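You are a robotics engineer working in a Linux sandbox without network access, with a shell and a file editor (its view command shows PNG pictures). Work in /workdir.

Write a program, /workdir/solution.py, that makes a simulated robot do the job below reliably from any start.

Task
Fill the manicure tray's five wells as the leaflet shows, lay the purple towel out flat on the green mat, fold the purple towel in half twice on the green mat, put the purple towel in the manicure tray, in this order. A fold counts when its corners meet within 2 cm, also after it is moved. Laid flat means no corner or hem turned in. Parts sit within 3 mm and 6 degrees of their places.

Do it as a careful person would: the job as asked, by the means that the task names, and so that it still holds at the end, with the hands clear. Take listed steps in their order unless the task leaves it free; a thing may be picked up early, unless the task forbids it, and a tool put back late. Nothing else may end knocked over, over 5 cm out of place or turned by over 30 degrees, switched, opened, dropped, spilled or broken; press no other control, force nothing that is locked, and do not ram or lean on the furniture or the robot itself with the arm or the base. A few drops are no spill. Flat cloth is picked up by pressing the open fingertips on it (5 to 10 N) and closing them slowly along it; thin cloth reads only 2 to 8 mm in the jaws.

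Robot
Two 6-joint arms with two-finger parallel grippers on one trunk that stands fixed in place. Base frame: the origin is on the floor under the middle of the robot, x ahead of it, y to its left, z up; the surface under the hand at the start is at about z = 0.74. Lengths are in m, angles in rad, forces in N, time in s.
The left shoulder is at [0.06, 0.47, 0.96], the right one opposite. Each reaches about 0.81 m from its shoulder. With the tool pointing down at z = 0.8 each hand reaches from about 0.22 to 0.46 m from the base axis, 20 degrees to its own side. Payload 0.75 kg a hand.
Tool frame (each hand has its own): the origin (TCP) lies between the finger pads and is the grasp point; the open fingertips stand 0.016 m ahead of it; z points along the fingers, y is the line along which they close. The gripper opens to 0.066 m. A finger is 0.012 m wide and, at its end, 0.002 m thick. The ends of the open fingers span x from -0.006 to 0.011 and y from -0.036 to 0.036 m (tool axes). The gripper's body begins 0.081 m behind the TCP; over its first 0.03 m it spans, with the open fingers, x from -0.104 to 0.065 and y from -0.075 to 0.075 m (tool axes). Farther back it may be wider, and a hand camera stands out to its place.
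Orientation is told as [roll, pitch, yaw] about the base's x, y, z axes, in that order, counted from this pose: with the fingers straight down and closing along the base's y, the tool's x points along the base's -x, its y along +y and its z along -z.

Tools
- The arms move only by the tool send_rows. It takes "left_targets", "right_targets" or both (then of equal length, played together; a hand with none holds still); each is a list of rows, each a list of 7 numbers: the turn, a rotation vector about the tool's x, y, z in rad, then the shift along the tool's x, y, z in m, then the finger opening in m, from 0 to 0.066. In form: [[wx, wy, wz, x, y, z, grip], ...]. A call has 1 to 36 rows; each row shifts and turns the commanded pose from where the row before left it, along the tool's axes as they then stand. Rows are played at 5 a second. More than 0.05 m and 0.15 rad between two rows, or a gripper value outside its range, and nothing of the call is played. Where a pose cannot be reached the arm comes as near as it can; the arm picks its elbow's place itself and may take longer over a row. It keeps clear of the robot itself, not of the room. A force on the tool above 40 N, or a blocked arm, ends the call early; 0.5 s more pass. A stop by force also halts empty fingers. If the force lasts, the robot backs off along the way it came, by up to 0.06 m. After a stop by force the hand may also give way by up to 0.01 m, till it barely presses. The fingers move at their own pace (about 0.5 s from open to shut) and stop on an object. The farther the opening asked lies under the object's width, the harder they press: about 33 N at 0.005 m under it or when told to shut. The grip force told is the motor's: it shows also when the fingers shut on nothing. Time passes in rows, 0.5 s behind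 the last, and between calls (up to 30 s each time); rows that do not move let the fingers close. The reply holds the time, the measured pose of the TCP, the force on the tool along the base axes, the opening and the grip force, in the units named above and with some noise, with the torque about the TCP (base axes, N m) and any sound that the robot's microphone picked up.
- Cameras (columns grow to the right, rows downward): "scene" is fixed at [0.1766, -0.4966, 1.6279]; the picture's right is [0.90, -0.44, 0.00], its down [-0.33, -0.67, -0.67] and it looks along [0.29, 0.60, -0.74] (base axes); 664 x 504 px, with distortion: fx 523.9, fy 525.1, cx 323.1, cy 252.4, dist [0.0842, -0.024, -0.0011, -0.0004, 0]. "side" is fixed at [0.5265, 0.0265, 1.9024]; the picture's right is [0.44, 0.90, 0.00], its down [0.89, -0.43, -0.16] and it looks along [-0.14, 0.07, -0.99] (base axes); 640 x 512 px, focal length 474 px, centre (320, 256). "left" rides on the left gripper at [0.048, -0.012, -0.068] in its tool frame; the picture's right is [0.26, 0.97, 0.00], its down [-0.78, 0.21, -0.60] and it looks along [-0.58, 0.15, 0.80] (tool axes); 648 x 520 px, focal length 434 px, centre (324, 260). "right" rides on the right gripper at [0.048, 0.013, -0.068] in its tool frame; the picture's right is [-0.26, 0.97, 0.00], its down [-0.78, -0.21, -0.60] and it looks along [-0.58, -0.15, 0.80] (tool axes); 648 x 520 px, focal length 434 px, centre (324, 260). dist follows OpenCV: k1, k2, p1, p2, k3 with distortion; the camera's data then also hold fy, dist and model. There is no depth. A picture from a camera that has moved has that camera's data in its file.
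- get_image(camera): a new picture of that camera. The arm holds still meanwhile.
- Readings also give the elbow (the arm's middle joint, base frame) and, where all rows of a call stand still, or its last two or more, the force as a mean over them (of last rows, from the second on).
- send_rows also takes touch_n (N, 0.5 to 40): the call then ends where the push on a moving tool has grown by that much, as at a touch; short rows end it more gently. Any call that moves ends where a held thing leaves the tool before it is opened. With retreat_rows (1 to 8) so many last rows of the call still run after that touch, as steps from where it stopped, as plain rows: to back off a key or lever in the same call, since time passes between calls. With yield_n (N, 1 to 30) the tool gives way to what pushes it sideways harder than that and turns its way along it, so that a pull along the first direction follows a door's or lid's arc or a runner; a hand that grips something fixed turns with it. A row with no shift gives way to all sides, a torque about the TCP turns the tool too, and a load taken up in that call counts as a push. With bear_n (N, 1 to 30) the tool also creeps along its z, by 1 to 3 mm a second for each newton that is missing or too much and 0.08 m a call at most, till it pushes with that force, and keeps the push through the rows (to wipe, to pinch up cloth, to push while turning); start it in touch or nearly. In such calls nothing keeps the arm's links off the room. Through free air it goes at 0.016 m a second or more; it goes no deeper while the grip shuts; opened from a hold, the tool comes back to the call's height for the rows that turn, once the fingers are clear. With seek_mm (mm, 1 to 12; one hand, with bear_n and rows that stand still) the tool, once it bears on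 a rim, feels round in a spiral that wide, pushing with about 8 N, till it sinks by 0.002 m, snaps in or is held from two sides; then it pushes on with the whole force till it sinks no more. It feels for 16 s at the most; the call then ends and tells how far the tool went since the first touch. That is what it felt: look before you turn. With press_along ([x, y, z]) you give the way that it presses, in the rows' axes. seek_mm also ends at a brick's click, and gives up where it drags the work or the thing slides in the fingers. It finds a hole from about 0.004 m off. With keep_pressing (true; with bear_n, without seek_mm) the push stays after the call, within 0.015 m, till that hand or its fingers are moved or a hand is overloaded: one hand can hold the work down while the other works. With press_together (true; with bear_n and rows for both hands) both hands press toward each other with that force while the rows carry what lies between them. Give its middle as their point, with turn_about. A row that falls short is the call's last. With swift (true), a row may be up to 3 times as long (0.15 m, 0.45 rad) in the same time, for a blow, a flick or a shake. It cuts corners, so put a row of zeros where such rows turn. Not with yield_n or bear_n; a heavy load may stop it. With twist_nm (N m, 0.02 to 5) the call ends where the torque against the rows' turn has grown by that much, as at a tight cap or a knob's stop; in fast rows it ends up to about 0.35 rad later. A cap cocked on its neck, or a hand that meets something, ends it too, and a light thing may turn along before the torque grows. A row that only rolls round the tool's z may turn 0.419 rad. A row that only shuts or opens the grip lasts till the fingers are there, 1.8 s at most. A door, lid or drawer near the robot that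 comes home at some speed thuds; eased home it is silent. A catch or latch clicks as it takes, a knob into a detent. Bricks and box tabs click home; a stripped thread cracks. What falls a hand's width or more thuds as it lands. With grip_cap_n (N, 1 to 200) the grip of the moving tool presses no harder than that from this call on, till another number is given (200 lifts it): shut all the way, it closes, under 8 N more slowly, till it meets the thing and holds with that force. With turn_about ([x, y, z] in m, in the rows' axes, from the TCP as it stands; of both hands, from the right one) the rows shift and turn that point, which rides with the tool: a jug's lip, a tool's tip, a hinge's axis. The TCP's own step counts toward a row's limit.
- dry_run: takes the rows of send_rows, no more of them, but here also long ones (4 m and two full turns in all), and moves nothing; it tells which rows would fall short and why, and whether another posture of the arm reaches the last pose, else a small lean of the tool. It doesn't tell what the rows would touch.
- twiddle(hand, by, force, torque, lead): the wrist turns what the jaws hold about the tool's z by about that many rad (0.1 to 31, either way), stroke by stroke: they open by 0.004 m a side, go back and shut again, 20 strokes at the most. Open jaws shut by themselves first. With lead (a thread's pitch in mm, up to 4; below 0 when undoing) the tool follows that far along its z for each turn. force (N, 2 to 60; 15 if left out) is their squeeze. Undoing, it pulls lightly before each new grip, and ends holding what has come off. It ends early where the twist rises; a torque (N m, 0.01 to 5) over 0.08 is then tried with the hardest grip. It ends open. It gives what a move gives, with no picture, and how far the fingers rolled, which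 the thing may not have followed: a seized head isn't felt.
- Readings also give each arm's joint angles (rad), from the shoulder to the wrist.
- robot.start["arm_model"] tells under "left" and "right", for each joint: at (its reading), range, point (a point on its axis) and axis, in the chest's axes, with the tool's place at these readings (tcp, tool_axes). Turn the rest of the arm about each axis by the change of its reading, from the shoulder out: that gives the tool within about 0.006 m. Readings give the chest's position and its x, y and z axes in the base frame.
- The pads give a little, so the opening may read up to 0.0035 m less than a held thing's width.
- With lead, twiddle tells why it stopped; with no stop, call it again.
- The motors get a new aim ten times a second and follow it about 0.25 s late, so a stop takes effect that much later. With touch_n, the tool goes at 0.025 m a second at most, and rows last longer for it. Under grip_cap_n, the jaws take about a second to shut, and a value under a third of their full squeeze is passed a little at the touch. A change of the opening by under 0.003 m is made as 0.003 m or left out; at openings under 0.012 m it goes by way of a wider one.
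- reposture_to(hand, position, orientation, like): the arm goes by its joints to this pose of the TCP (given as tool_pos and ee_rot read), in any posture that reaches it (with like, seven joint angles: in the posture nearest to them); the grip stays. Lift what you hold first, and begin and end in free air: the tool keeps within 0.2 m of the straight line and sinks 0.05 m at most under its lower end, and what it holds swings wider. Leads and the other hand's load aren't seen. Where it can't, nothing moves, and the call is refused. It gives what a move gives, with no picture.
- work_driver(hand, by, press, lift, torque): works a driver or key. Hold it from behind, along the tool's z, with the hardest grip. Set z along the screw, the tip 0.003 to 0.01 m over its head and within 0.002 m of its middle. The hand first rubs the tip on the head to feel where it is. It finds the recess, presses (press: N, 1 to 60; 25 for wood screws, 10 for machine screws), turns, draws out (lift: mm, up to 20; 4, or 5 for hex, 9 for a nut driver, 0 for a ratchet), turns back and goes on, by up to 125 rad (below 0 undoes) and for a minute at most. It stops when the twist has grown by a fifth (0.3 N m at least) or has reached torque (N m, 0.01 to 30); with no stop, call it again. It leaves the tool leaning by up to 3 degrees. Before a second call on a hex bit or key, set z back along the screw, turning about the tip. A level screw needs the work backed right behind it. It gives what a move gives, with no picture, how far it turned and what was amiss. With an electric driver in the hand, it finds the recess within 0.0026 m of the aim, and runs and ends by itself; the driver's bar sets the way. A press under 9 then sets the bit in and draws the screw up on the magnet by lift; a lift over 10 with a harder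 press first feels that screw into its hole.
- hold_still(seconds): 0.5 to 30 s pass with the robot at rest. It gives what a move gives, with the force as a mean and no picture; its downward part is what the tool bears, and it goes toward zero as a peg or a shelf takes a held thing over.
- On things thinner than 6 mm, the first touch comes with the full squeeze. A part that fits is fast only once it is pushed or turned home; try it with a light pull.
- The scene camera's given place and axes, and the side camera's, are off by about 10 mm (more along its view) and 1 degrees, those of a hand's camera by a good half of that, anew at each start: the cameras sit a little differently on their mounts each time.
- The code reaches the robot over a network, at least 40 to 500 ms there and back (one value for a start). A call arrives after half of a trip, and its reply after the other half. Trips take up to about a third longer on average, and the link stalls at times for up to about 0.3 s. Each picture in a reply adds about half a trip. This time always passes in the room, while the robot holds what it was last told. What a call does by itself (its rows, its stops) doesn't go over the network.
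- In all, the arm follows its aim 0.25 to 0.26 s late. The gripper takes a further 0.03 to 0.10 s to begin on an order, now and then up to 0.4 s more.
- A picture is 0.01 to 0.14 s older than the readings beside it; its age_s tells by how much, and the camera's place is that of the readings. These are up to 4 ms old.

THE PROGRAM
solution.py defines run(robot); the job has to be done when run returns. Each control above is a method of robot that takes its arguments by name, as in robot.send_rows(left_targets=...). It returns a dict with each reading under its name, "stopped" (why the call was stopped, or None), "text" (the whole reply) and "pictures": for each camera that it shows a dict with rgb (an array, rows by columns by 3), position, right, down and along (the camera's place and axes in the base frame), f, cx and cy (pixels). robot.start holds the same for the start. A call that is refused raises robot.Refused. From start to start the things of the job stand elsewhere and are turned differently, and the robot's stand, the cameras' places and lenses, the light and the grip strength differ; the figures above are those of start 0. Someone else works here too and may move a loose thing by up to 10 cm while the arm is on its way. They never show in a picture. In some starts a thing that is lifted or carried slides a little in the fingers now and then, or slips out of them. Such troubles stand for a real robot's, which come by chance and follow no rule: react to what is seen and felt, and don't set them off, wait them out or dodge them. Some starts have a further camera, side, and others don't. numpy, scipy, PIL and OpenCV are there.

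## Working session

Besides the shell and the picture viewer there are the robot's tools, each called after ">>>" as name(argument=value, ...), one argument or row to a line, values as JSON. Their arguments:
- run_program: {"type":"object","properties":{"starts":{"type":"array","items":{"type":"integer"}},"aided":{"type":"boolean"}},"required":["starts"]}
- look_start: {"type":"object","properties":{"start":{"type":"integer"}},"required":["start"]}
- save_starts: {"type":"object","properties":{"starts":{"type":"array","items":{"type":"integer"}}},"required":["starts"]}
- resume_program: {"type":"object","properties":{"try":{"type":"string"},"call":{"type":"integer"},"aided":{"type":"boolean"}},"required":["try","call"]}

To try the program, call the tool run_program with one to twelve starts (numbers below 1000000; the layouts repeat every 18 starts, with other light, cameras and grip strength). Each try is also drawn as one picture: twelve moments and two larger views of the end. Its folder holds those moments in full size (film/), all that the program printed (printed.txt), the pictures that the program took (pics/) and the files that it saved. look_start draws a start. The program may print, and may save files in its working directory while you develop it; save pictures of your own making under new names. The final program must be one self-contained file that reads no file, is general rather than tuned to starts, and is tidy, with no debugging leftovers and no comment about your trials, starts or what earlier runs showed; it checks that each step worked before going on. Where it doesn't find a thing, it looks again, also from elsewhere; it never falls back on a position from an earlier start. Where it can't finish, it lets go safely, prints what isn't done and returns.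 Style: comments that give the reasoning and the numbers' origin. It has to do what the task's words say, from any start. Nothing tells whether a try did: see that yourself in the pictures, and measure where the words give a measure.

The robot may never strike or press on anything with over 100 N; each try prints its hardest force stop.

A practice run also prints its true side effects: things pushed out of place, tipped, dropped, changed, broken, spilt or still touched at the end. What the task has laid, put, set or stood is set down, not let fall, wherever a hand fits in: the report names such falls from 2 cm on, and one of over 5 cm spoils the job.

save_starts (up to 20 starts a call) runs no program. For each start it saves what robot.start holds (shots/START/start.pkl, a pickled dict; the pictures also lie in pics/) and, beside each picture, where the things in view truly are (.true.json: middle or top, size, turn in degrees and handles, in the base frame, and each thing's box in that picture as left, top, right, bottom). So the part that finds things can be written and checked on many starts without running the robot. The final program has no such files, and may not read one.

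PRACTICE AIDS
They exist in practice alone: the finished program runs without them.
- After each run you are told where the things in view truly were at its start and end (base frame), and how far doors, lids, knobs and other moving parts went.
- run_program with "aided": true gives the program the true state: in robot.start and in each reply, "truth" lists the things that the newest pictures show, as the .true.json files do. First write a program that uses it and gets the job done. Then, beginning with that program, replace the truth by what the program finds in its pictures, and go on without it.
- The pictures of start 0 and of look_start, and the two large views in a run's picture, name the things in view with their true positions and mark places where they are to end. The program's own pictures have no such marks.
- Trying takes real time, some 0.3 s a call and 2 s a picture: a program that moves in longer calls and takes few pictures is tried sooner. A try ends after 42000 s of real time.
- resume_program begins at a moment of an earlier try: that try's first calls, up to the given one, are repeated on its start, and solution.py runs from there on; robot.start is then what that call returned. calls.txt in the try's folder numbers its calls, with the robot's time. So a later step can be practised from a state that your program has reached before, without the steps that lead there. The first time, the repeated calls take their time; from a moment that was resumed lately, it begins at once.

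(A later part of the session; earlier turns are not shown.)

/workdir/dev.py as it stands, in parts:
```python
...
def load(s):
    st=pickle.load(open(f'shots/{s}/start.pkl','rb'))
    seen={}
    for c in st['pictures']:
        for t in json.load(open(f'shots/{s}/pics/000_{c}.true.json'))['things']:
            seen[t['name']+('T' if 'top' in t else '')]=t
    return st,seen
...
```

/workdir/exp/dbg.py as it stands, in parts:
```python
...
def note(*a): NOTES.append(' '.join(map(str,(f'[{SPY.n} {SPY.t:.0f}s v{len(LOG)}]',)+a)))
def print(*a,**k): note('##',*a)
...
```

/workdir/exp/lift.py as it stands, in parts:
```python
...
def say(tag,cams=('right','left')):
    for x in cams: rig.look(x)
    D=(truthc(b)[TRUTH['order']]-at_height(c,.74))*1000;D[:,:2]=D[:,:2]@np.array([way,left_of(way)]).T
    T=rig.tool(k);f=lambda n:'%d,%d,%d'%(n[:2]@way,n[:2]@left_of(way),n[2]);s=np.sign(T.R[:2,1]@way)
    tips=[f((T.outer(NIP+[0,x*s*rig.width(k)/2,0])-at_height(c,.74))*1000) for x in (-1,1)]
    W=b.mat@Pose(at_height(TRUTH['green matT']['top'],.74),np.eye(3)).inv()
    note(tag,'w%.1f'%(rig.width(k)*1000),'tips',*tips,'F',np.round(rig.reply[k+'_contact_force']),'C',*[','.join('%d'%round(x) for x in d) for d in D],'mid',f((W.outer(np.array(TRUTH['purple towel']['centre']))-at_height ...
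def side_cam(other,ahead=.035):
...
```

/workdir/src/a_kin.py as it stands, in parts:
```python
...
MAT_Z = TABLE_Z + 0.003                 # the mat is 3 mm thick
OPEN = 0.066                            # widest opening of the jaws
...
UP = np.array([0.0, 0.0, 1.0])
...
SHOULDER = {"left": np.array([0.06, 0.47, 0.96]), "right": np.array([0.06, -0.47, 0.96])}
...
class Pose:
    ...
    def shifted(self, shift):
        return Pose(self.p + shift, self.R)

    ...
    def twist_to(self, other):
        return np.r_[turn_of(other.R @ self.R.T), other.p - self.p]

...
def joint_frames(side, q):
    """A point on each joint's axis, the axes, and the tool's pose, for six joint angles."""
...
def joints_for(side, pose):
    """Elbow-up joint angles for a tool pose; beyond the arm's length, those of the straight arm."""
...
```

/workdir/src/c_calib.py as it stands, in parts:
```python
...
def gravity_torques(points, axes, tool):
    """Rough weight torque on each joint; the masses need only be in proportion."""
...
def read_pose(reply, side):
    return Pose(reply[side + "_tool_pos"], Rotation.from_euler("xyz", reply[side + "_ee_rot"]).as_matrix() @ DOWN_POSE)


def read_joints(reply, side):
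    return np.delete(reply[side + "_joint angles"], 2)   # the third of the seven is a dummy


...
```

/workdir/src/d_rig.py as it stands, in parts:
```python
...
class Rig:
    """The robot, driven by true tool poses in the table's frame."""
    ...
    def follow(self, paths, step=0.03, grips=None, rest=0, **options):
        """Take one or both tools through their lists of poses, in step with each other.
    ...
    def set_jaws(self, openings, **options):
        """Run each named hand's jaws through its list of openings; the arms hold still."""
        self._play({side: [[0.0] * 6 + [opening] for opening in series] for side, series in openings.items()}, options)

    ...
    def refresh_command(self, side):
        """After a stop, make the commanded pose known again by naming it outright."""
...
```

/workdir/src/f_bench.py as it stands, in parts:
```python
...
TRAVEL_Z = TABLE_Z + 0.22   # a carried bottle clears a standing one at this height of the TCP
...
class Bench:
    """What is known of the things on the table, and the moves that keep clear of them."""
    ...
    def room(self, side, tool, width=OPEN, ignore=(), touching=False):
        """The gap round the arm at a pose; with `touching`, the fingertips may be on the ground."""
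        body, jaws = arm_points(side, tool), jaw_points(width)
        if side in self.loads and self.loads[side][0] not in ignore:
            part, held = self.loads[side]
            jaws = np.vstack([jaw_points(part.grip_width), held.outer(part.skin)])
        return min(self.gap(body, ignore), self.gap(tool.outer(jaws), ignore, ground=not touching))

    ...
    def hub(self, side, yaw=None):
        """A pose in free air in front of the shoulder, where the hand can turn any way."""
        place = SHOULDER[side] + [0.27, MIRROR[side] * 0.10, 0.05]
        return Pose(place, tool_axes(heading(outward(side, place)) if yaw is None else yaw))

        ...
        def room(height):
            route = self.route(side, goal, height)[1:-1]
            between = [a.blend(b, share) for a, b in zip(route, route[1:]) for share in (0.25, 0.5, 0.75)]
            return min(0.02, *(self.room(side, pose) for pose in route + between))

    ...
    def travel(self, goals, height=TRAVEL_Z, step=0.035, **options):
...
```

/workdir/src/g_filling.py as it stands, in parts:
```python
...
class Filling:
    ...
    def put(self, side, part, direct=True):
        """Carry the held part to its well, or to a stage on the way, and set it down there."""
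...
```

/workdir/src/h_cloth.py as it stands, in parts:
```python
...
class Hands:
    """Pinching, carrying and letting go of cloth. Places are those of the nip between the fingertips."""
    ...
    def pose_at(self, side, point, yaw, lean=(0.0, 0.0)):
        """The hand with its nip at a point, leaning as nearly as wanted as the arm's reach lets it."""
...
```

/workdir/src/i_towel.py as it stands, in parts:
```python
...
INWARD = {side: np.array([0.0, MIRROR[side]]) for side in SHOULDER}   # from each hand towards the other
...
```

```bash
cd /workdir && sed -n 910,926p runs/091_start56/calls.txt | tr '\n' ';'; echo; sed -n 522,546p runs/091_start58/calls.txt| tr '\n' ';'; echo; grep -n "" runs/091_start56/notes.txt | sed -n 268,275p | cut -c1-250; python3 - <<'E'
import pickle,glob
f=sorted(glob.glob('shots/*/start.pkl'))[0]
s=pickle.load(open(f,'rb'))
m=s['arm_model']['right']
print(m.keys() if isinstance(m,dict) else m)
for k,v in m.items():
    if isinstance(v,list) and isinstance(v[0],dict):
        for j in v: print(j)
    else: print(k,v)
E
for s in 48 49 50 51 52 53 54 55 56 57 58 59; do echo -n "$s: "; grep -c reposture runs/091_start$s/calls.txt; done | tr '\n' ' '; sed -n 1,120p src/c_calib.py
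```

```text
910 1635.0 s get_image;911 1635.4 s get_image;912 1639.3 s send_rows;913 1641.8 s send_rows;914 1649.2 s send_rows;915 1650.8 s send_rows;916 1653.1 s send_rows;917 1654.5 s send_rows;918 1661.6 s send_rows;919 1661.8 s get_image;920 1662.2 s get_image;921 1663.8 s reposture_to;922 1669.4 s send_rows;923 1669.6 s get_image;924 1669.9 s get_image;925 1671.3 s reposture_to;926 1674.0 s send_rows;
522 879.3 s get_image;523 879.6 s get_image;524 884.2 s send_rows;525 886.7 s send_rows;526 894.1 s send_rows;527 895.2 s send_rows;528 897.7 s send_rows;529 899.5 s send_rows;530 907.8 s send_rows;531 908.9 s send_rows;532 909.1 s get_image;533 909.4 s get_image;534 911.0 s reposture_to;535 915.6 s send_rows;536 916.5 s send_rows;537 917.8 s reposture_to;538 920.1 s send_rows;539 921.0 s send_rows;540 921.9 s send_rows;541 922.9 s reposture_to;542 923.8 s reposture_to;543 928.6 s send_rows;544 929.5 s send_rows;545 930.8 s reposture_to;546 932.9 s send_rows;
268:[900 1616s v277] CKPT spread
269:[907 1630s v277]    down l w37.3 nip[400 125   4] miss[-1  0 -9] r w38.4 nip[ 547 -215    2] miss[ -3  -1 -11] 
270:[908 1633s v277]    shut l w5.5 nip[417 115   4] miss[-1  3 -9] r w3.0 nip[ 554 -202    2] miss[ -4   3 -11] 
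271:[911 1635s v279]    up l w4.1 nip[409 123  27] miss[ 7 -4 21] r w3.0 nip[ 542 -203   20] miss[ 8  3 25] 646,248,11 520,-102,21 541,-207,30 408,118,35 open 0.72 top 35
272:[913 1642s v279]    stretched l w4.1 nip[307 246 327] miss[-2  0  7] r w2.5 nip[ 308 -113  322] miss[-3 -5 11] 
273:[914 1649s v279]    draped l w3.9 nip[658 245  16] miss[4 1 7] r w2.5 nip[ 660 -114   16] miss[ 2 -4  6] 
274:[915 1651s v279]    open l w22.1 nip[659 245  16] miss[4 2 7] r w20.5 nip[ 659 -114   13] miss[ 3 -4  9] 
275:[920 1662s v281] footprint 0.1159 683,-121:95 398,-123:101 396,271:101 685,259:106 | 393,269,6 394,-129,11 685,-128,6 687,259,7 open 0.99 top 11
dict_keys(['at', 'range', 'point', 'axis', 'slides', 'tcp', 'tool_axes'])
at [1.00234, 0.7552, 0.0, 0.69359, 0.00035, 1.7106, 0.99693]
range [[-3.05433, 3.05433], [-1.81514, 1.22173], [0.0, 0.0], [0.03491, 3.10669], [-3.05433, 3.05433], [-1.8326, 2.19911], [-3.05433, 3.05433]]
point [[0.06, -0.47, -0.0481], [0.06, -0.47, 0.0], [0.06, -0.47, 0.0], [0.194, -0.2601, 0.1776], [0.3009, -0.0928, 0.2019], [0.3543, -0.0092, 0.2141], [0.3533, -0.0108, 0.1093]]
axis [[0.0, 0.0, 1.0], [-0.8428, 0.5383, 0.0], [0.0, 0.0, 0.0], [-0.8428, 0.5383, 0.0], [0.5343, 0.8365, 0.1216], [-0.8428, 0.5382, 0.0004], [-0.01, -0.015, -0.9998]]
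slides [False, False, False, False, False, False, False]
tcp [0.3524, -0.0122, 0.0144]
tool_axes [[-0.9999, -0.0046, 0.0093], [-0.0047, 0.9999, -0.0149], [-0.0092, -0.015, -0.9998]]
48: 49: 50: 84 51: 1 52: 0 53: 0 54: 2 55: 8 56: 31 57: 1 58: 319 59: 2 

# ======================================================================================
# Calibration: where the hands and the cameras truly are
# ======================================================================================

# The mat and the tray serve as calibration targets. Sizes measured in pictures; the tray's
# x axis points to its row of wells.
LANDMARKS = {"mat": np.array([0.369, 0.469, 0.0022]), "tray": np.array([0.275, 0.255, 0.0217])}

# Cross sections of a finger in mm (z, x from, x to, y from, y to; y counts outward from the
# jaw's face), fitted to the fingers' outline in the hand cameras.
FINGER = np.array([[16, -1.8, 8.2, 0.1, 1.7], [-24, -14.1, 16.8, 3.2, 18.1], [-33, -18, 27, 4, 23],
                   [-45, -24, 31, 5, 25], [-55, -24, 29, 5, 26], [-81, -22, 22, 5, 26]]) / 1000
FINGER_MIDDLE = 0.003   # the fingertips' middle lies this far along the tool's x

# One standard deviation of each thing that may be wrong with an arm's readings. Together they
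# give the few millimetres and 2 to 6 degrees that the data sheet names.
ARM_SPREAD = np.r_[0.015, 0.008, 0.01, 0.05, 0.03, 0.06,      # joint zeros, rad
                   1e-4, 0.0007, 0.002, 0.006, 0.01, 0.02,    # sag, rad per N m
                   [0.004] * 6,                               # gear ratios
                   [0.008] * 3, [0.002] * 3,                  # turn and place of the hand on the wrist
                   [0.005] * 3]                               # place of the shoulder
FIXED_CAMERA_SPREAD = np.r_[[0.02] * 3, [0.015] * 3]
PLAY_SPREAD = np.r_[[0.0015] * 3, [0.0004] * 3]               # what no model foresees, per picture
UNKNOWN_PLACE = np.array([0.05, 0.05, 0.2])
EDGE_NOISE = 2.0    # pixels; generous, because neighbouring edge points err together


def finger_corners(sections, width, sign):
    return np.array([[x, sign * (y + width / 2), z] for z, x0, x1, y0, y1 in sections
                     for x in (x0, x1) for y in (y0, y1)])


def fit_camera_mount(views, told_mount):
    """The camera's pose in the tool frame, from the outline of the open fingers."""
    # Across pictures the background averages out, while the black fingers stay put.
    bright = np.mean([view.value for view in views], axis=0)
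    dark = bright < 0.55 * np.median(bright[:100])
    points, normals = (np.vstack(part) for part in zip(*[outlines(b)[0] for b in blobs(dark, 3000)[:2]]))
    steps = np.arange(-4.0, 4.01, 0.5)
    profile = sample(bright, points[:, None] + steps[:, None] * normals[:, None])
    rise = profile[:, -1:] - profile[:, :1]
    inside = np.clip((profile[:, -1:] - profile) / (np.abs(rise) + 1e-6), 0, 1)
    points = points + normals * (steps[0] - 0.25 + 0.5 * inside.sum(1))[:, None]
    points = points[views[0].shows(points, 6) & (rise[:, 0] > 0.1) & (points[:, 1] < 400)][::2]
    wedge = [FINGER[0], FINGER[0] + 1.3 * (FINGER[1] - FINGER[0])]   # the straight part that shows

    def gaps(twist):
        return np.min([hull_gap(points, views[0].project(finger_corners(wedge, OPEN, sign), told_mount.nudged(twist)))
                       for sign in (-1, 1)], axis=0) / EDGE_NOISE

    twist, _ = robust_fit(gaps, np.zeros(6), [0.006] * 3 + [0.007] * 3, [40, 30, 20, 10, 5, 3, 2, 1, 1, 0.7])
    return told_mount.nudged(twist)


def gravity_torques(points, axes, tool):
    """Rough weight torque on each joint; the masses need only be in proportion."""
    masses = ((1, 0.8, (points[1] + points[2]) / 2), (2, 0.7, (points[2] + points[3]) / 2),
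              (4, 0.3, tool.outer([0, 0, -0.16])), (5, 0.5, tool.outer([-0.015, 0, -0.1])))
    torques = np.zeros(6)
    for last, mass, centre in masses:
        arms = centre - points
        torques[:last + 1] += 9.81 * mass * (axes[:, 1] * arms[:, 0] - axes[:, 0] * arms[:, 1])[:last + 1]
    return torques


def outline_gap(rays, eye, landmark):
    """Angle by which a camera's rays pass outside a landmark; `eye` is its pose in that one's frame."""
    size = LANDMARKS[landmark]
    return box_gap(rays @ eye.R.T, eye.p, size * [-0.5, -0.5, 0], size * [0.5, 0.5, 1])


class Calibration:
    """A running least-squares estimate of the arms' errors, the fixed cameras and the landmarks."""

    def __init__(self, start):
        spreads = {name: ARM_SPREAD if name in SHOULDER else FIXED_CAMERA_SPREAD for name in start["pictures"]}
        spreads.update({name: UNKNOWN_PLACE for name in LANDMARKS})
        ends = np.cumsum([len(spread) for spread in spreads.values()])
        self.slot = {name: slice(end - len(spreads[name]), end) for name, end in zip(spreads, ends)}
        self.x = np.zeros(ends[-1])
        self.cov = np.diag(np.concatenate(list(spreads.values())) ** 2)
        self.told_mount = {side: read_pose(start, side).inv() @ View(side, start["pictures"][side]).told
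                           for side in SHOULDER}
        self.mount = dict(self.told_mount)

    def frame(self, landmark, x=None):
        place = (self.x if x is None else x)[self.slot[landmark]]
        return Pose(at_height(place, TABLE_Z), turn_z(place[2]))

    def put(self, landmark, place):
        """Start a landmark afresh from a rough (x, y, yaw)."""
        self.x[self.slot[landmark]] = place
        self.loosen(landmark, UNKNOWN_PLACE)

    def loosen(self, name, spread):
        self.cov[self.slot[name], self.slot[name]] += np.diag(np.square(spread))

    def true_tool(self, side, read, joints, x=None):
        """Where the tool is, given where it is read."""
        e = (self.x if x is None else x)[self.slot[side]]
        points, axes, plain = joint_frames(side, joints)
        bent = joints + e[:6] + e[6:12] * gravity_torques(points, axes, plain) + e[12:18] * joints
        tool = joint_frames(side, bent)[2] @ plain.inv() @ read @ Pose(e[21:24], turn(e[18:21]))
        return tool.shifted(e[24:27])

    def reading_for(self, side, tool):
        """The inverse of true_tool."""
        read = tool
        for _ in range(3):
            read = read @ self.true_tool(side, read, joints_for(side, read)).inv() @ tool
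        return read

    def camera_pose(self, view, x=None):
        name = view.camera
        if name not in SHOULDER:
            return view.told.nudged((self.x if x is None else x)[self.slot[name]])
        return self.true_tool(name, view.told @ self.told_mount[name].inv(), view.joints, x) @ self.mount[name]
grep: runs/091_start48/calls.txt: No such file or directory
grep: runs/091_start49/calls.txt: No such file or directory
```

```bash
cd /workdir && cat mk.sh && cat exp/e15.py && cat > exp/e21.py <<'E'
@spied
def run(robot):
    g=Rig(robot);b=Bench(g);side='right'
    b.cal.put('mat',[.53,.08,0]);b.cal.put('tray',[.5,.5,0])
    def say(t): note(t,np.round(read_joints(g.reply,side),2).tolist(),'miss',read_pose(g.reply,side).twist_to(g.command[side])*1000,'F',g.reply[side+'_contact_force'])
    b.travel({k:b.hub(k) for k in SHOULDER});say('hub')
    h=Hands(b)
    for rep in range(3):
        try:
            p=h.pose_at(side,np.array([.66,-.114,MAT_Z+.02]),0.9+rep*.5,.55*INWARD[side]).shifted([.02,-.01,.09])
            b.travel({side:p});say('out')
            q=np.array([.56,.6,.62,0,1.8,-1.45]);goal=joint_frames(side,q)[2]
            b.travel({side:goal},rest=1);say('post')
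            if read_joints(g.reply,side)[2]<.2:
                g.adrift.add(side);g.refresh_command(side);say('refreshed')
                note(g.reply['text'][:300])
            b.travel({side:b.hub(side)});say('hub')
        except Setback as e: say(str(e)[:80])
E
./mk.sh e21
```

```text
#!/bin/sh
cd /workdir; cat src/*.py exp/dbg.py exp/$1.py > solution.py; python3 -c "exec(open('solution.py').read())"; date
_run=run
@spied
def run(robot):
    VERB.clear()
    if robot.start['t']<1: return _run(robot)
    b,tag,ex=restore(robot);t=Towel(b);exec(PRE)
    S=['fold_lengthwise','fold_across','even_out','stow']
    if tag in S:
        q=ex['q']
        for n in S[S.index(tag):]: q=getattr(t,n)(*(q if n=='stow' else [q]))
    else:
        t.last_seen=np.array(ex['at']);t.run()
    f=Filling(b)
    for p in PARTS: f.seat(p)
SPYPICS=[]
PRE=""
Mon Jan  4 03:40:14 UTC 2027
```

>>> run_program(
  starts=[56],
  aided=true,
)

```text
start 56: the program ran to its end; ended at 34 s after 12 calls; force stops 0; side effects: none; picture: runs/092_start56/film.png
truly, at the start (base frame, m): manicure tray middle [0.6, 0.459, 0.751], turned 2.0 degrees; red polish bottle middle [0.36, 0.207, 0.775], turned -31.0 degrees; remover bottle middle [0.385, 0.361, 0.789], turned 8.0 degrees; cuticle cream jar middle [0.405, 0.465, 0.76], turned -149.0 degrees; pink polish bottle middle [0.385, -0.377, 0.775], turned -110.0 degrees; nail buffer block middle [0.378, -0.27, 0.785], turned 90.0 degrees; purple towel middle [0.584, -0.3, 0.762], its own corners [[0.534, -0.203, 0.743], [0.549, -0.337, 0.742], [0.652, -0.415, 0.743], [0.621, -0.148, 0.747]], 28% lying open; green mat top [0.561, 0.07, 0.743], turned 90.0 degrees; manicure tray top [0.568, 0.458, 0.746], turned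 92.0 degrees
truly, at the end (base frame, m): manicure tray middle [0.6, 0.459, 0.751], turned 2.0 degrees; red polish bottle middle [0.36, 0.207, 0.775], turned -31.0 degrees; remover bottle middle [0.385, 0.361, 0.789], turned 8.0 degrees; cuticle cream jar middle [0.405, 0.465, 0.76], turned -149.0 degrees; pink polish bottle middle [0.385, -0.377, 0.775], turned -110.0 degrees; nail buffer block middle [0.378, -0.27, 0.785], turned 90.0 degrees; purple towel middle [0.584, -0.3, 0.762], its own corners [[0.534, -0.203, 0.743], [0.549, -0.337, 0.742], [0.652, -0.415, 0.743], [0.621, -0.148, 0.747]], 28% lying open; green mat top [0.561, 0.07, 0.743], turned 90.0 degrees; manicure tray top [0.568, 0.458, 0.746], turned 92.0 degrees; white round bead middle [0.556, -0.54, 0.753], turned -90.0 degrees; purple round bead middle [0.506, -0.59, 0.753], turned -90.0 degrees; black round bead middle [0.556, -0.59, 0.753], turned -90.0 degrees; gold flat bead middle [0.606, -0.54, 0.75], turned -90.0 degrees; red round bead middle [0.606, -0.59, 0.753], turned -90.0 degrees
[12 34s v2] end real 33 cpu 1 MB 112
```

```bash
cd /workdir && cat $(ls -d runs/*_start56 | tail -1)/notes.txt | cut -c1-330
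```

```text
[1 2s v0] hub [0.36, -0.21, 1.97, 0.01, 1.38, 0.01] miss [-10.6  -6.    3.7   0.2  -5.    1. ] F [7.7, 3.7, 2.1]
[4 7s v2] out [0.37, 1.08, 0.62, 0.64, 0.89, -0.79] miss [-5.6 -3.6  3.1 -1.7 -2.3 -7.1] F [1.8, 0.4, 2.8]
[5 11s v2] post [0.56, 0.63, 0.6, 0.0, 1.81, -1.44] miss [  1.4 -13.4   5.7  -3.7  -2.6   8.7] F [19.6, 11.6, 7.3]
[6 14s v2] hub [0.35, -0.21, 1.97, 0.01, 1.38, -0.02] miss [-9.2 -6.7 -7.3 -2.  -0.9  1. ] F [7.9, 3.6, 2.5]
[7 18s v2] out [0.38, 1.06, 0.66, 0.64, 0.87, -1.31] miss [-3.8 -2.   1.3  0.3 -2.4 -4.6] F [3.1, 1.7, 3.4]
[8 21s v2] post [0.56, 0.62, 0.62, 0.01, 1.79, -1.45] miss [ -3.1 -15.5   1.6  -2.2  -2.5   9.3] F [18.3, 11.7, 8.0]
[9 24s v2] hub [0.35, -0.21, 1.97, 0.01, 1.39, -0.01] miss [-7.  -6.9 -6.3 -0.1 -1.9  0. ] F [7.4, 4.1, 2.7]
[10 28s v2] out [0.37, 1.09, 0.58, 0.64, 0.94, -1.78] miss [-7.8  2.6  2.4 -1.1 -1.8 -6.2] F [3.8, 0.7, 3.7]
[11 31s v2] post [0.56, 0.62, 0.61, 0.01, 1.8, -1.45] miss [ -0.9 -17.8  -3.4  -2.3  -2.5   9.6] F [13.9, 9.2, 4.5]
[12 34s v2] hub [0.36, -0.2, 1.97, 0.01, 1.38, -0.0] miss [-7.7 -5.  -8.3 -2.  -5.   1.6] F [7.7, 2.9, 2.7]
[12 34s v2] end real 33 cpu 1 MB 112
```

```bash
cd /workdir && cat > exp/e21.py <<'E'
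@spied
def run(robot):
    g=Rig(robot);b=Bench(g);side='right'
    b.cal.put('mat',[.53,.08,0]);b.cal.put('tray',[.5,.5,0])
    def say(t): note(t,np.round(read_joints(g.reply,side),2).tolist(),'miss',read_pose(g.reply,side).twist_to(g.command[side])*1000,'F',g.reply[side+'_contact_force'])
    b.travel({k:b.hub(k) for k in SHOULDER});say('hub')
    h=Hands(b);rng=np.random.default_rng(int(robot.start['right_tool_pos'][0]*1e4));n=0
    for rep in range(30):
        try:
            p=h.pose_at(side,np.array([rng.uniform(.62,.67),rng.uniform(-.13,-.06),MAT_Z+.02]),rng.uniform(0,1.5),.55*INWARD[side])
            b.travel({side:p.shifted(UP*.02)})
            g.follow({side:[p.shifted([.022,-.011,z]) for z in (.025,.09)]},.015)
            a=read_joints(g.reply,side)[2]
            q=np.array([.56,rng.uniform(.4,.65),.62,rng.uniform(0,.3),rng.uniform(1.4,1.9),rng.uniform(-2.5,-1)]);goal=joint_frames(side,q)[2]
            b.travel({side:goal},rest=1);note('%.2f %.2f'%(a,read_joints(g.reply,side)[2]))
            if read_joints(g.reply,side)[2]<.2:
                say('snapped')
                g.adrift.add(side);g.refresh_command(side);say('refreshed')
                note(g.reply['text'][:100])
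                g.set_jaws({side:[OPEN]*3});say('still');n+=1
                if n>2: break
        except Setback as e: say(str(e)[:80])
E
./mk.sh e21
```

```text
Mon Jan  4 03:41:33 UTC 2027
```

>>> run_program(
  starts=[56],
  aided=true,
)

```text
start 56: the program ran to its end; ended at 318 s after 93 calls; force stops 0; side effects: none; picture: runs/093_start56/film.png
truly, at the start (base frame, m): manicure tray middle [0.6, 0.459, 0.751], turned 2.0 degrees; red polish bottle middle [0.36, 0.207, 0.775], turned -31.0 degrees; remover bottle middle [0.385, 0.361, 0.789], turned 8.0 degrees; cuticle cream jar middle [0.405, 0.465, 0.76], turned -149.0 degrees; pink polish bottle middle [0.385, -0.377, 0.775], turned -110.0 degrees; nail buffer block middle [0.378, -0.27, 0.785], turned 90.0 degrees; purple towel middle [0.584, -0.3, 0.762], its own corners [[0.534, -0.203, 0.743], [0.549, -0.337, 0.742], [0.652, -0.415, 0.743], [0.621, -0.148, 0.747]], 28% lying open; green mat top [0.561, 0.07, 0.743], turned 90.0 degrees; manicure tray top [0.568, 0.458, 0.746], turned 92.0 degrees
truly, at the end (base frame, m): manicure tray middle [0.6, 0.459, 0.751], turned 2.0 degrees; red polish bottle middle [0.36, 0.207, 0.775], turned -31.0 degrees; remover bottle middle [0.385, 0.361, 0.789], turned 8.0 degrees; cuticle cream jar middle [0.405, 0.465, 0.76], turned -149.0 degrees; pink polish bottle middle [0.385, -0.377, 0.775], turned -110.0 degrees; nail buffer block middle [0.378, -0.27, 0.785], turned 90.0 degrees; purple towel middle [0.584, -0.3, 0.762], its own corners [[0.534, -0.203, 0.743], [0.549, -0.337, 0.742], [0.652, -0.415, 0.743], [0.621, -0.148, 0.747]], 28% lying open; green mat top [0.561, 0.07, 0.743], turned 90.0 degrees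; manicure tray top [0.568, 0.458, 0.746], turned 92.0 degrees
[93 317s v2] end real 269 cpu 2 MB 110
```

```bash
cd /workdir && cat $(ls -d runs/*_start56 | tail -1)/notes.txt | cut -c1-230
```

```text
[1 2s v0] hub [0.36, -0.21, 1.97, 0.01, 1.38, 0.01] miss [-9.9 -7.9  3.7  0.2 -4.7  0.8] F [7.7, 3.4, 1.9]
[6 15s v2] 0.65 0.64
[9 24s v2] 0.62 0.62
[12 34s v2] 0.68 0.64
[15 44s v2] 0.61 0.63
[18 54s v2] 0.61 0.62
[21 65s v2] 0.65 0.64
[24 74s v2] 0.65 0.62
[27 84s v2] 0.67 0.63
[30 93s v2] 0.67 0.62
[33 106s v2] 0.56 0.65
[36 115s v2] 0.61 0.63
[39 123s v2] 0.68 0.60
[42 136s v2] 0.60 0.61
[45 148s v2] 0.67 0.61
[48 156s v2] 0.59 0.59
[51 165s v2] 0.63 0.60
[54 174s v2] 0.61 0.61
[57 187s v2] 0.58 0.61
[60 200s v2] 0.66 0.62
[63 212s v2] 0.58 0.56
[66 221s v2] 0.57 0.61
[69 232s v2] 0.56 0.58
[72 243s v2] 0.66 0.60
[75 254s v2] 0.58 0.60
[78 262s v2] 0.59 0.60
[81 272s v2] 0.67 0.61
[84 283s v2] 0.60 0.61
[87 295s v2] 0.64 0.61
[90 307s v2] 0.61 0.60
[93 317s v2] 0.62 0.62
[93 317s v2] end real 269 cpu 2 MB 110
```

```bash
cd /workdir && cat > exp/e21.py <<'E'
@spied
def run(robot):
    g=Rig(robot);b=Bench(g);side='right'
    b.cal.put('mat',[.53,.08,0]);b.cal.put('tray',[.5,.5,0])
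    def say(t): note(t,np.round(read_joints(g.reply,side),2).tolist(),'miss',read_pose(g.reply,side).twist_to(g.command[side])*1000,'F',g.reply[side+'_contact_force'])
    b.travel({k:b.hub(k) for k in SHOULDER});say('hub')
    h=Hands(b);rng=np.random.default_rng(int(robot.start['right_tool_pos'][0]*1e4));n=0
    for rep in range(20):
        try:
            q=np.array([.56,1.05,.6,rng.uniform(0,.5),rng.uniform(.9,1.4),rng.uniform(-1.5,0)]);p=joint_frames(side,q)[2]
            b.travel({side:p})
            a=read_joints(g.reply,side)[2]
            q=np.array([.56,rng.uniform(.4,.65),rng.uniform(.42,.55),rng.uniform(0,.3),rng.uniform(1.4,1.9),rng.uniform(-2.5,-1)]);goal=joint_frames(side,q)[2]
            b.travel({side:goal},TRAVEL_Z+rng.uniform(0,.15),rest=1);note('%.2f %.2f %.2f'%(a,q[2],read_joints(g.reply,side)[2]))
            if read_joints(g.reply,side)[2]<.2:
                say('snapped')
                g.adrift.add(side);g.refresh_command(side);say('refreshed')
                note(g.reply['text'][:100])
                g.set_jaws({side:[OPEN]*3});say('still');n+=1
                if n>2: break
        except Setback as e: say(str(e)[:80])
E
./mk.sh e21
```

```text
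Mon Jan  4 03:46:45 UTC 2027
```

>>> run_program(
  starts=[56],
  aided=true,
)

```text
start 56: the program ran to its end; ended at 150 s after 43 calls; force stops 0; side effects: none; picture: runs/094_start56/film.png
truly, at the start (base frame, m): manicure tray middle [0.6, 0.459, 0.751], turned 2.0 degrees; red polish bottle middle [0.36, 0.207, 0.775], turned -31.0 degrees; remover bottle middle [0.385, 0.361, 0.789], turned 8.0 degrees; cuticle cream jar middle [0.405, 0.465, 0.76], turned -149.0 degrees; pink polish bottle middle [0.385, -0.377, 0.775], turned -110.0 degrees; nail buffer block middle [0.378, -0.27, 0.785], turned 90.0 degrees; purple towel middle [0.584, -0.3, 0.762], its own corners [[0.534, -0.203, 0.743], [0.549, -0.337, 0.742], [0.652, -0.415, 0.743], [0.621, -0.148, 0.747]], 28% lying open; green mat top [0.561, 0.07, 0.743], turned 90.0 degrees; manicure tray top [0.568, 0.458, 0.746], turned 92.0 degrees
truly, at the end (base frame, m): manicure tray middle [0.6, 0.459, 0.751], turned 2.0 degrees; red polish bottle middle [0.36, 0.207, 0.775], turned -31.0 degrees; remover bottle middle [0.385, 0.361, 0.789], turned 8.0 degrees; cuticle cream jar middle [0.405, 0.465, 0.76], turned -149.0 degrees; pink polish bottle middle [0.385, -0.377, 0.775], turned -110.0 degrees; nail buffer block middle [0.378, -0.27, 0.785], turned 90.0 degrees; purple towel middle [0.584, -0.3, 0.762], its own corners [[0.534, -0.203, 0.743], [0.549, -0.337, 0.742], [0.652, -0.415, 0.743], [0.621, -0.148, 0.747]], 28% lying open; green mat top [0.561, 0.07, 0.743], turned 90.0 degrees; manicure tray top [0.568, 0.458, 0.746], turned 92.0 degrees
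[43 150s v2] end real 134 cpu 1 MB 112
```

```bash
cd /workdir && cat $(ls -d runs/*_start56 | tail -1)/notes.txt | cut -c1-230 | head -50
```

```text
[1 2s v0] hub [0.36, -0.21, 1.97, 0.01, 1.38, 0.01] miss [-10.6  -6.    3.7   0.2  -5.    1. ] F [7.7, 3.7, 2.1]
[5 10s v2] 0.57 0.51 0.46
[7 17s v2] 0.58 0.53 0.55
[9 23s v2] 0.59 0.50 0.51
[11 32s v2] 0.58 0.43 0.42
[13 39s v2] 0.57 0.46 0.49
[15 45s v2] 0.57 0.49 0.50
[17 52s v2] 0.64 0.52 0.50
[19 58s v2] 0.57 0.52 0.51
[21 63s v2] 0.59 0.52 0.55
[23 72s v2] 0.60 0.43 0.40
[25 80s v2] 0.61 0.53 0.51
[27 87s v2] 0.57 0.53 0.51
[29 94s v2] 0.58 0.43 0.41
[31 102s v2] 0.61 0.42 0.47
[33 109s v2] 0.63 0.50 0.51
[35 117s v2] 0.59 0.43 0.44
[37 124s v2] 0.58 0.48 0.49
[39 131s v2] 0.59 0.49 0.43
[41 141s v2] 0.56 0.42 0.41
[43 150s v2] 0.59 0.44 0.45
[43 150s v2] end real 134 cpu 1 MB 112
```

```bash
cd /workdir && cat > exp/e21.py <<'E'
@spied
def run(robot):
    g=Rig(robot);b=Bench(g);side='right'
    b.cal.put('mat',[.53,.08,0]);b.cal.put('tray',[.5,.5,0])
    def say(t): note(t,np.round(read_joints(g.reply,side),3).tolist(),'miss',read_pose(g.reply,side).twist_to(g.command[side])*1000)
    b.travel({k:b.hub(k) for k in SHOULDER})
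    h=Hands(b);rng=np.random.default_rng(1)
    T=joint_frames(side,np.array([.5,.6,.7,0,1.6,0]))[2]
    def test(t):
        b.travel({side:b.hub(side)});b.travel({side:T},rest=2);say(t)
    test('first');test('first')
    for kind in ('mid','mid','edge','edge'):
        for rep in range(12):
            q=np.array([rng.uniform(0,.7),rng.uniform(.2,.6),rng.uniform(.42,.5) if kind=='edge' else rng.uniform(.8,1.2),rng.uniform(-.8,.8),rng.uniform(.6,1.9),rng.uniform(-2.5,2.5)])
            b.travel({side:joint_frames(side,q)[2]})
        test(kind)
    g.adrift.add(side);test('refreshed');test('again')
E
./mk.sh e21
```

```text
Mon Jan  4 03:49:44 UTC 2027
```

>>> run_program(
  starts=[56],
  aided=true,
)

```text
start 56: the program ran to its end; ended at 223 s after 70 calls; force stops 0; side effects: none; picture: runs/095_start56/film.png
truly, at the start (base frame, m): manicure tray middle [0.6, 0.459, 0.751], turned 2.0 degrees; red polish bottle middle [0.36, 0.207, 0.775], turned -31.0 degrees; remover bottle middle [0.385, 0.361, 0.789], turned 8.0 degrees; cuticle cream jar middle [0.405, 0.465, 0.76], turned -149.0 degrees; pink polish bottle middle [0.385, -0.377, 0.775], turned -110.0 degrees; nail buffer block middle [0.378, -0.27, 0.785], turned 90.0 degrees; purple towel middle [0.584, -0.3, 0.762], its own corners [[0.534, -0.203, 0.743], [0.549, -0.337, 0.742], [0.652, -0.415, 0.743], [0.621, -0.148, 0.747]], 28% lying open; green mat top [0.561, 0.07, 0.743], turned 90.0 degrees; manicure tray top [0.568, 0.458, 0.746], turned 92.0 degrees
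truly, at the end (base frame, m): manicure tray middle [0.6, 0.459, 0.751], turned 2.0 degrees; red polish bottle middle [0.36, 0.207, 0.775], turned -31.0 degrees; remover bottle middle [0.385, 0.361, 0.789], turned 8.0 degrees; cuticle cream jar middle [0.405, 0.465, 0.76], turned -149.0 degrees; pink polish bottle middle [0.385, -0.377, 0.775], turned -110.0 degrees; nail buffer block middle [0.378, -0.27, 0.785], turned 90.0 degrees; purple towel middle [0.584, -0.3, 0.762], its own corners [[0.534, -0.203, 0.743], [0.549, -0.337, 0.742], [0.652, -0.415, 0.743], [0.621, -0.148, 0.747]], 28% lying open; green mat top [0.561, 0.07, 0.743], turned 90.0 degrees; manicure tray top [0.568, 0.458, 0.746], turned 92.0 degrees; white round bead middle [0.556, -0.54, 0.753], turned -90.0 degrees
[70 223s v2] end real 195 cpu 2 MB 112
```

```bash
cd /workdir && cat $(ls -d runs/*_start56 | tail -1)/notes.txt | cut -c1-230 | head -50
```

```text
[5 7s v2] first [0.504, 0.611, 0.677, 0.005, 1.616, 0.003] miss [-4.7 -5.5 -2.7  1.3 -3.5 -0.9]
[7 13s v2] first [0.494, 0.59, 0.714, 0.01, 1.599, -0.003] miss [-5.6 -6.   0.1  1.5  2.3 -0.4]
[21 52s v2] mid [0.494, 0.581, 0.74, 0.009, 1.58, -0.005] miss [-7.5 -2.5 -0.9  1.7  2.7  1.7]
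[35 103s v2] mid [0.501, 0.593, 0.723, 0.007, 1.59, 0.0] miss [-4.2 -6.4 -0.7  2.  -1.   3. ]
[49 149s v2] edge [0.494, 0.595, 0.709, 0.009, 1.602, -0.003] miss [-5.  -9.1  0.9  1.1  2.1  0.4]
[64 210s v2] edge [0.496, 0.581, 0.733, 0.007, 1.595, -0.005] miss [ -1.4 -11.7  -2.6   3.9   3.    0.9]
[68 217s v2] refreshed [0.496, 0.613, 0.707, 0.0, 1.606, 0.0] miss [ 12.2 -22.5   4.   -0.7   2.4   9.8]
[70 223s v2] again [0.499, 0.606, 0.716, -0.002, 1.602, -0.003] miss [ 13.  -19.8  -2.5   1.4   1.    8.9]
[70 223s v2] end real 195 cpu 2 MB 112
```

```bash
cd /workdir && cat > exp/e21.py <<'E'
@spied
def run(robot):
    g=Rig(robot);b=Bench(g);g.adrift|=set(SHOULDER)
    b.cal.put('mat',[.53,.08,0]);b.cal.put('tray',[.5,.5,0])
    b.travel({k:b.hub(k) for k in SHOULDER})
    rng=np.random.default_rng(1);D=[]
    for rep in range(30):
        goals={}
        for side in SHOULDER:
            while 1:
                q=np.array([rng.uniform(0,.5),rng.uniform(-.3,.9),rng.uniform(.7,2),rng.uniform(-.8,.8),rng.uniform(.6,1.9),rng.uniform(-1.8,1.8)])
                goals[side]=joint_frames(side,q)[2]
                if goals[side].p[2]>.9 and b.room(side,goals[side])>.06: break
        b.travel(goals,.9)
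        for side in SHOULDER:
            q=read_joints(g.reply,side)
            D.append((q-joints_for(side,g.command[side]),gravity_torques(*joint_frames(side,q))))
    D=np.array(D)
    for k in (0,1):
        e,t=D[k::2,0],D[k::2,1];c=(e*t).sum(0)/((t*t).sum(0)+1e-9)
        note(np.round(c,4).tolist(),'res',(e-c*t).std(0)*1000,(e-c*t).mean(0)*1000,'tq',np.sqrt((t*t).mean(0)))
E
./mk.sh e21
```

```text
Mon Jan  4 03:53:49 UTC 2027
```

>>> run_program(
  starts=[56,50],
  aided=true,
)

```text
start 56: the program ran to its end; ended at 130 s after 35 calls; force stops 0; side effects: none; picture: runs/096_start56/film.png
truly, at the start (base frame, m): manicure tray middle [0.6, 0.459, 0.751], turned 2.0 degrees; red polish bottle middle [0.36, 0.207, 0.775], turned -31.0 degrees; remover bottle middle [0.385, 0.361, 0.789], turned 8.0 degrees; cuticle cream jar middle [0.405, 0.465, 0.76], turned -149.0 degrees; pink polish bottle middle [0.385, -0.377, 0.775], turned -110.0 degrees; nail buffer block middle [0.378, -0.27, 0.785], turned 90.0 degrees; purple towel middle [0.584, -0.3, 0.762], its own corners [[0.534, -0.203, 0.743], [0.549, -0.337, 0.742], [0.652, -0.415, 0.743], [0.621, -0.148, 0.747]], 28% lying open; green mat top [0.561, 0.07, 0.743], turned 90.0 degrees; manicure tray top [0.568, 0.458, 0.746], turned 92.0 degrees
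truly, at the end (base frame, m): manicure tray middle [0.6, 0.459, 0.751], turned 2.0 degrees; red polish bottle middle [0.36, 0.207, 0.775], turned -31.0 degrees; remover bottle middle [0.385, 0.361, 0.789], turned 8.0 degrees; cuticle cream jar middle [0.405, 0.465, 0.76], turned -149.0 degrees; pink polish bottle middle [0.385, -0.377, 0.775], turned -110.0 degrees; nail buffer block middle [0.378, -0.27, 0.785], turned 90.0 degrees; purple towel middle [0.584, -0.3, 0.762], its own corners [[0.534, -0.203, 0.743], [0.549, -0.337, 0.742], [0.652, -0.415, 0.743], [0.621, -0.148, 0.747]], 28% lying open; green mat top [0.561, 0.07, 0.743], turned 90.0 degrees; manicure tray top [0.568, 0.458, 0.746], turned 92.0 degrees
[35 130s v0] end real 120 cpu 2 MB 103

start 50: the program ran to its end; ended at 134 s after 35 calls; force stops 0; side effects: none; picture: runs/096_start50/film.png
truly, at the start (base frame, m): manicure tray middle [0.621, 0.486, 0.751], turned -1.0 degrees; red polish bottle middle [0.429, 0.402, 0.775], turned -76.0 degrees; remover bottle middle [0.406, 0.501, 0.789], turned -88.0 degrees; cuticle cream jar middle [0.383, 0.57, 0.76], turned 36.0 degrees; pink polish bottle middle [0.448, -0.327, 0.775], turned 31.0 degrees; nail buffer block middle [0.394, -0.244, 0.785], turned 72.0 degrees; purple towel middle [0.645, -0.325, 0.763], its own corners [[0.586, -0.236, 0.751], [0.62, -0.361, 0.742], [0.73, -0.435, 0.743], [0.671, -0.18, 0.743]], 26% lying open; green mat top [0.561, 0.07, 0.743], turned 90.0 degrees; manicure tray top [0.59, 0.486, 0.746], turned 89.0 degrees
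truly, at the end (base frame, m): manicure tray middle [0.621, 0.486, 0.751], turned -1.0 degrees; red polish bottle middle [0.429, 0.402, 0.775], turned -76.0 degrees; remover bottle middle [0.406, 0.501, 0.789], turned -88.0 degrees; cuticle cream jar middle [0.383, 0.57, 0.76], turned 36.0 degrees; pink polish bottle middle [0.448, -0.327, 0.775], turned 31.0 degrees; nail buffer block middle [0.394, -0.244, 0.785], turned 72.0 degrees; purple towel middle [0.645, -0.325, 0.763], its own corners [[0.586, -0.236, 0.751], [0.62, -0.361, 0.742], [0.73, -0.435, 0.743], [0.671, -0.18, 0.743]], 26% lying open; green mat top [0.561, 0.07, 0.743], turned 90.0 degrees; manicure tray top [0.59, 0.486, 0.746], turned 89.0 degrees
[35 134s v0] end real 121 cpu 2 MB 103
```

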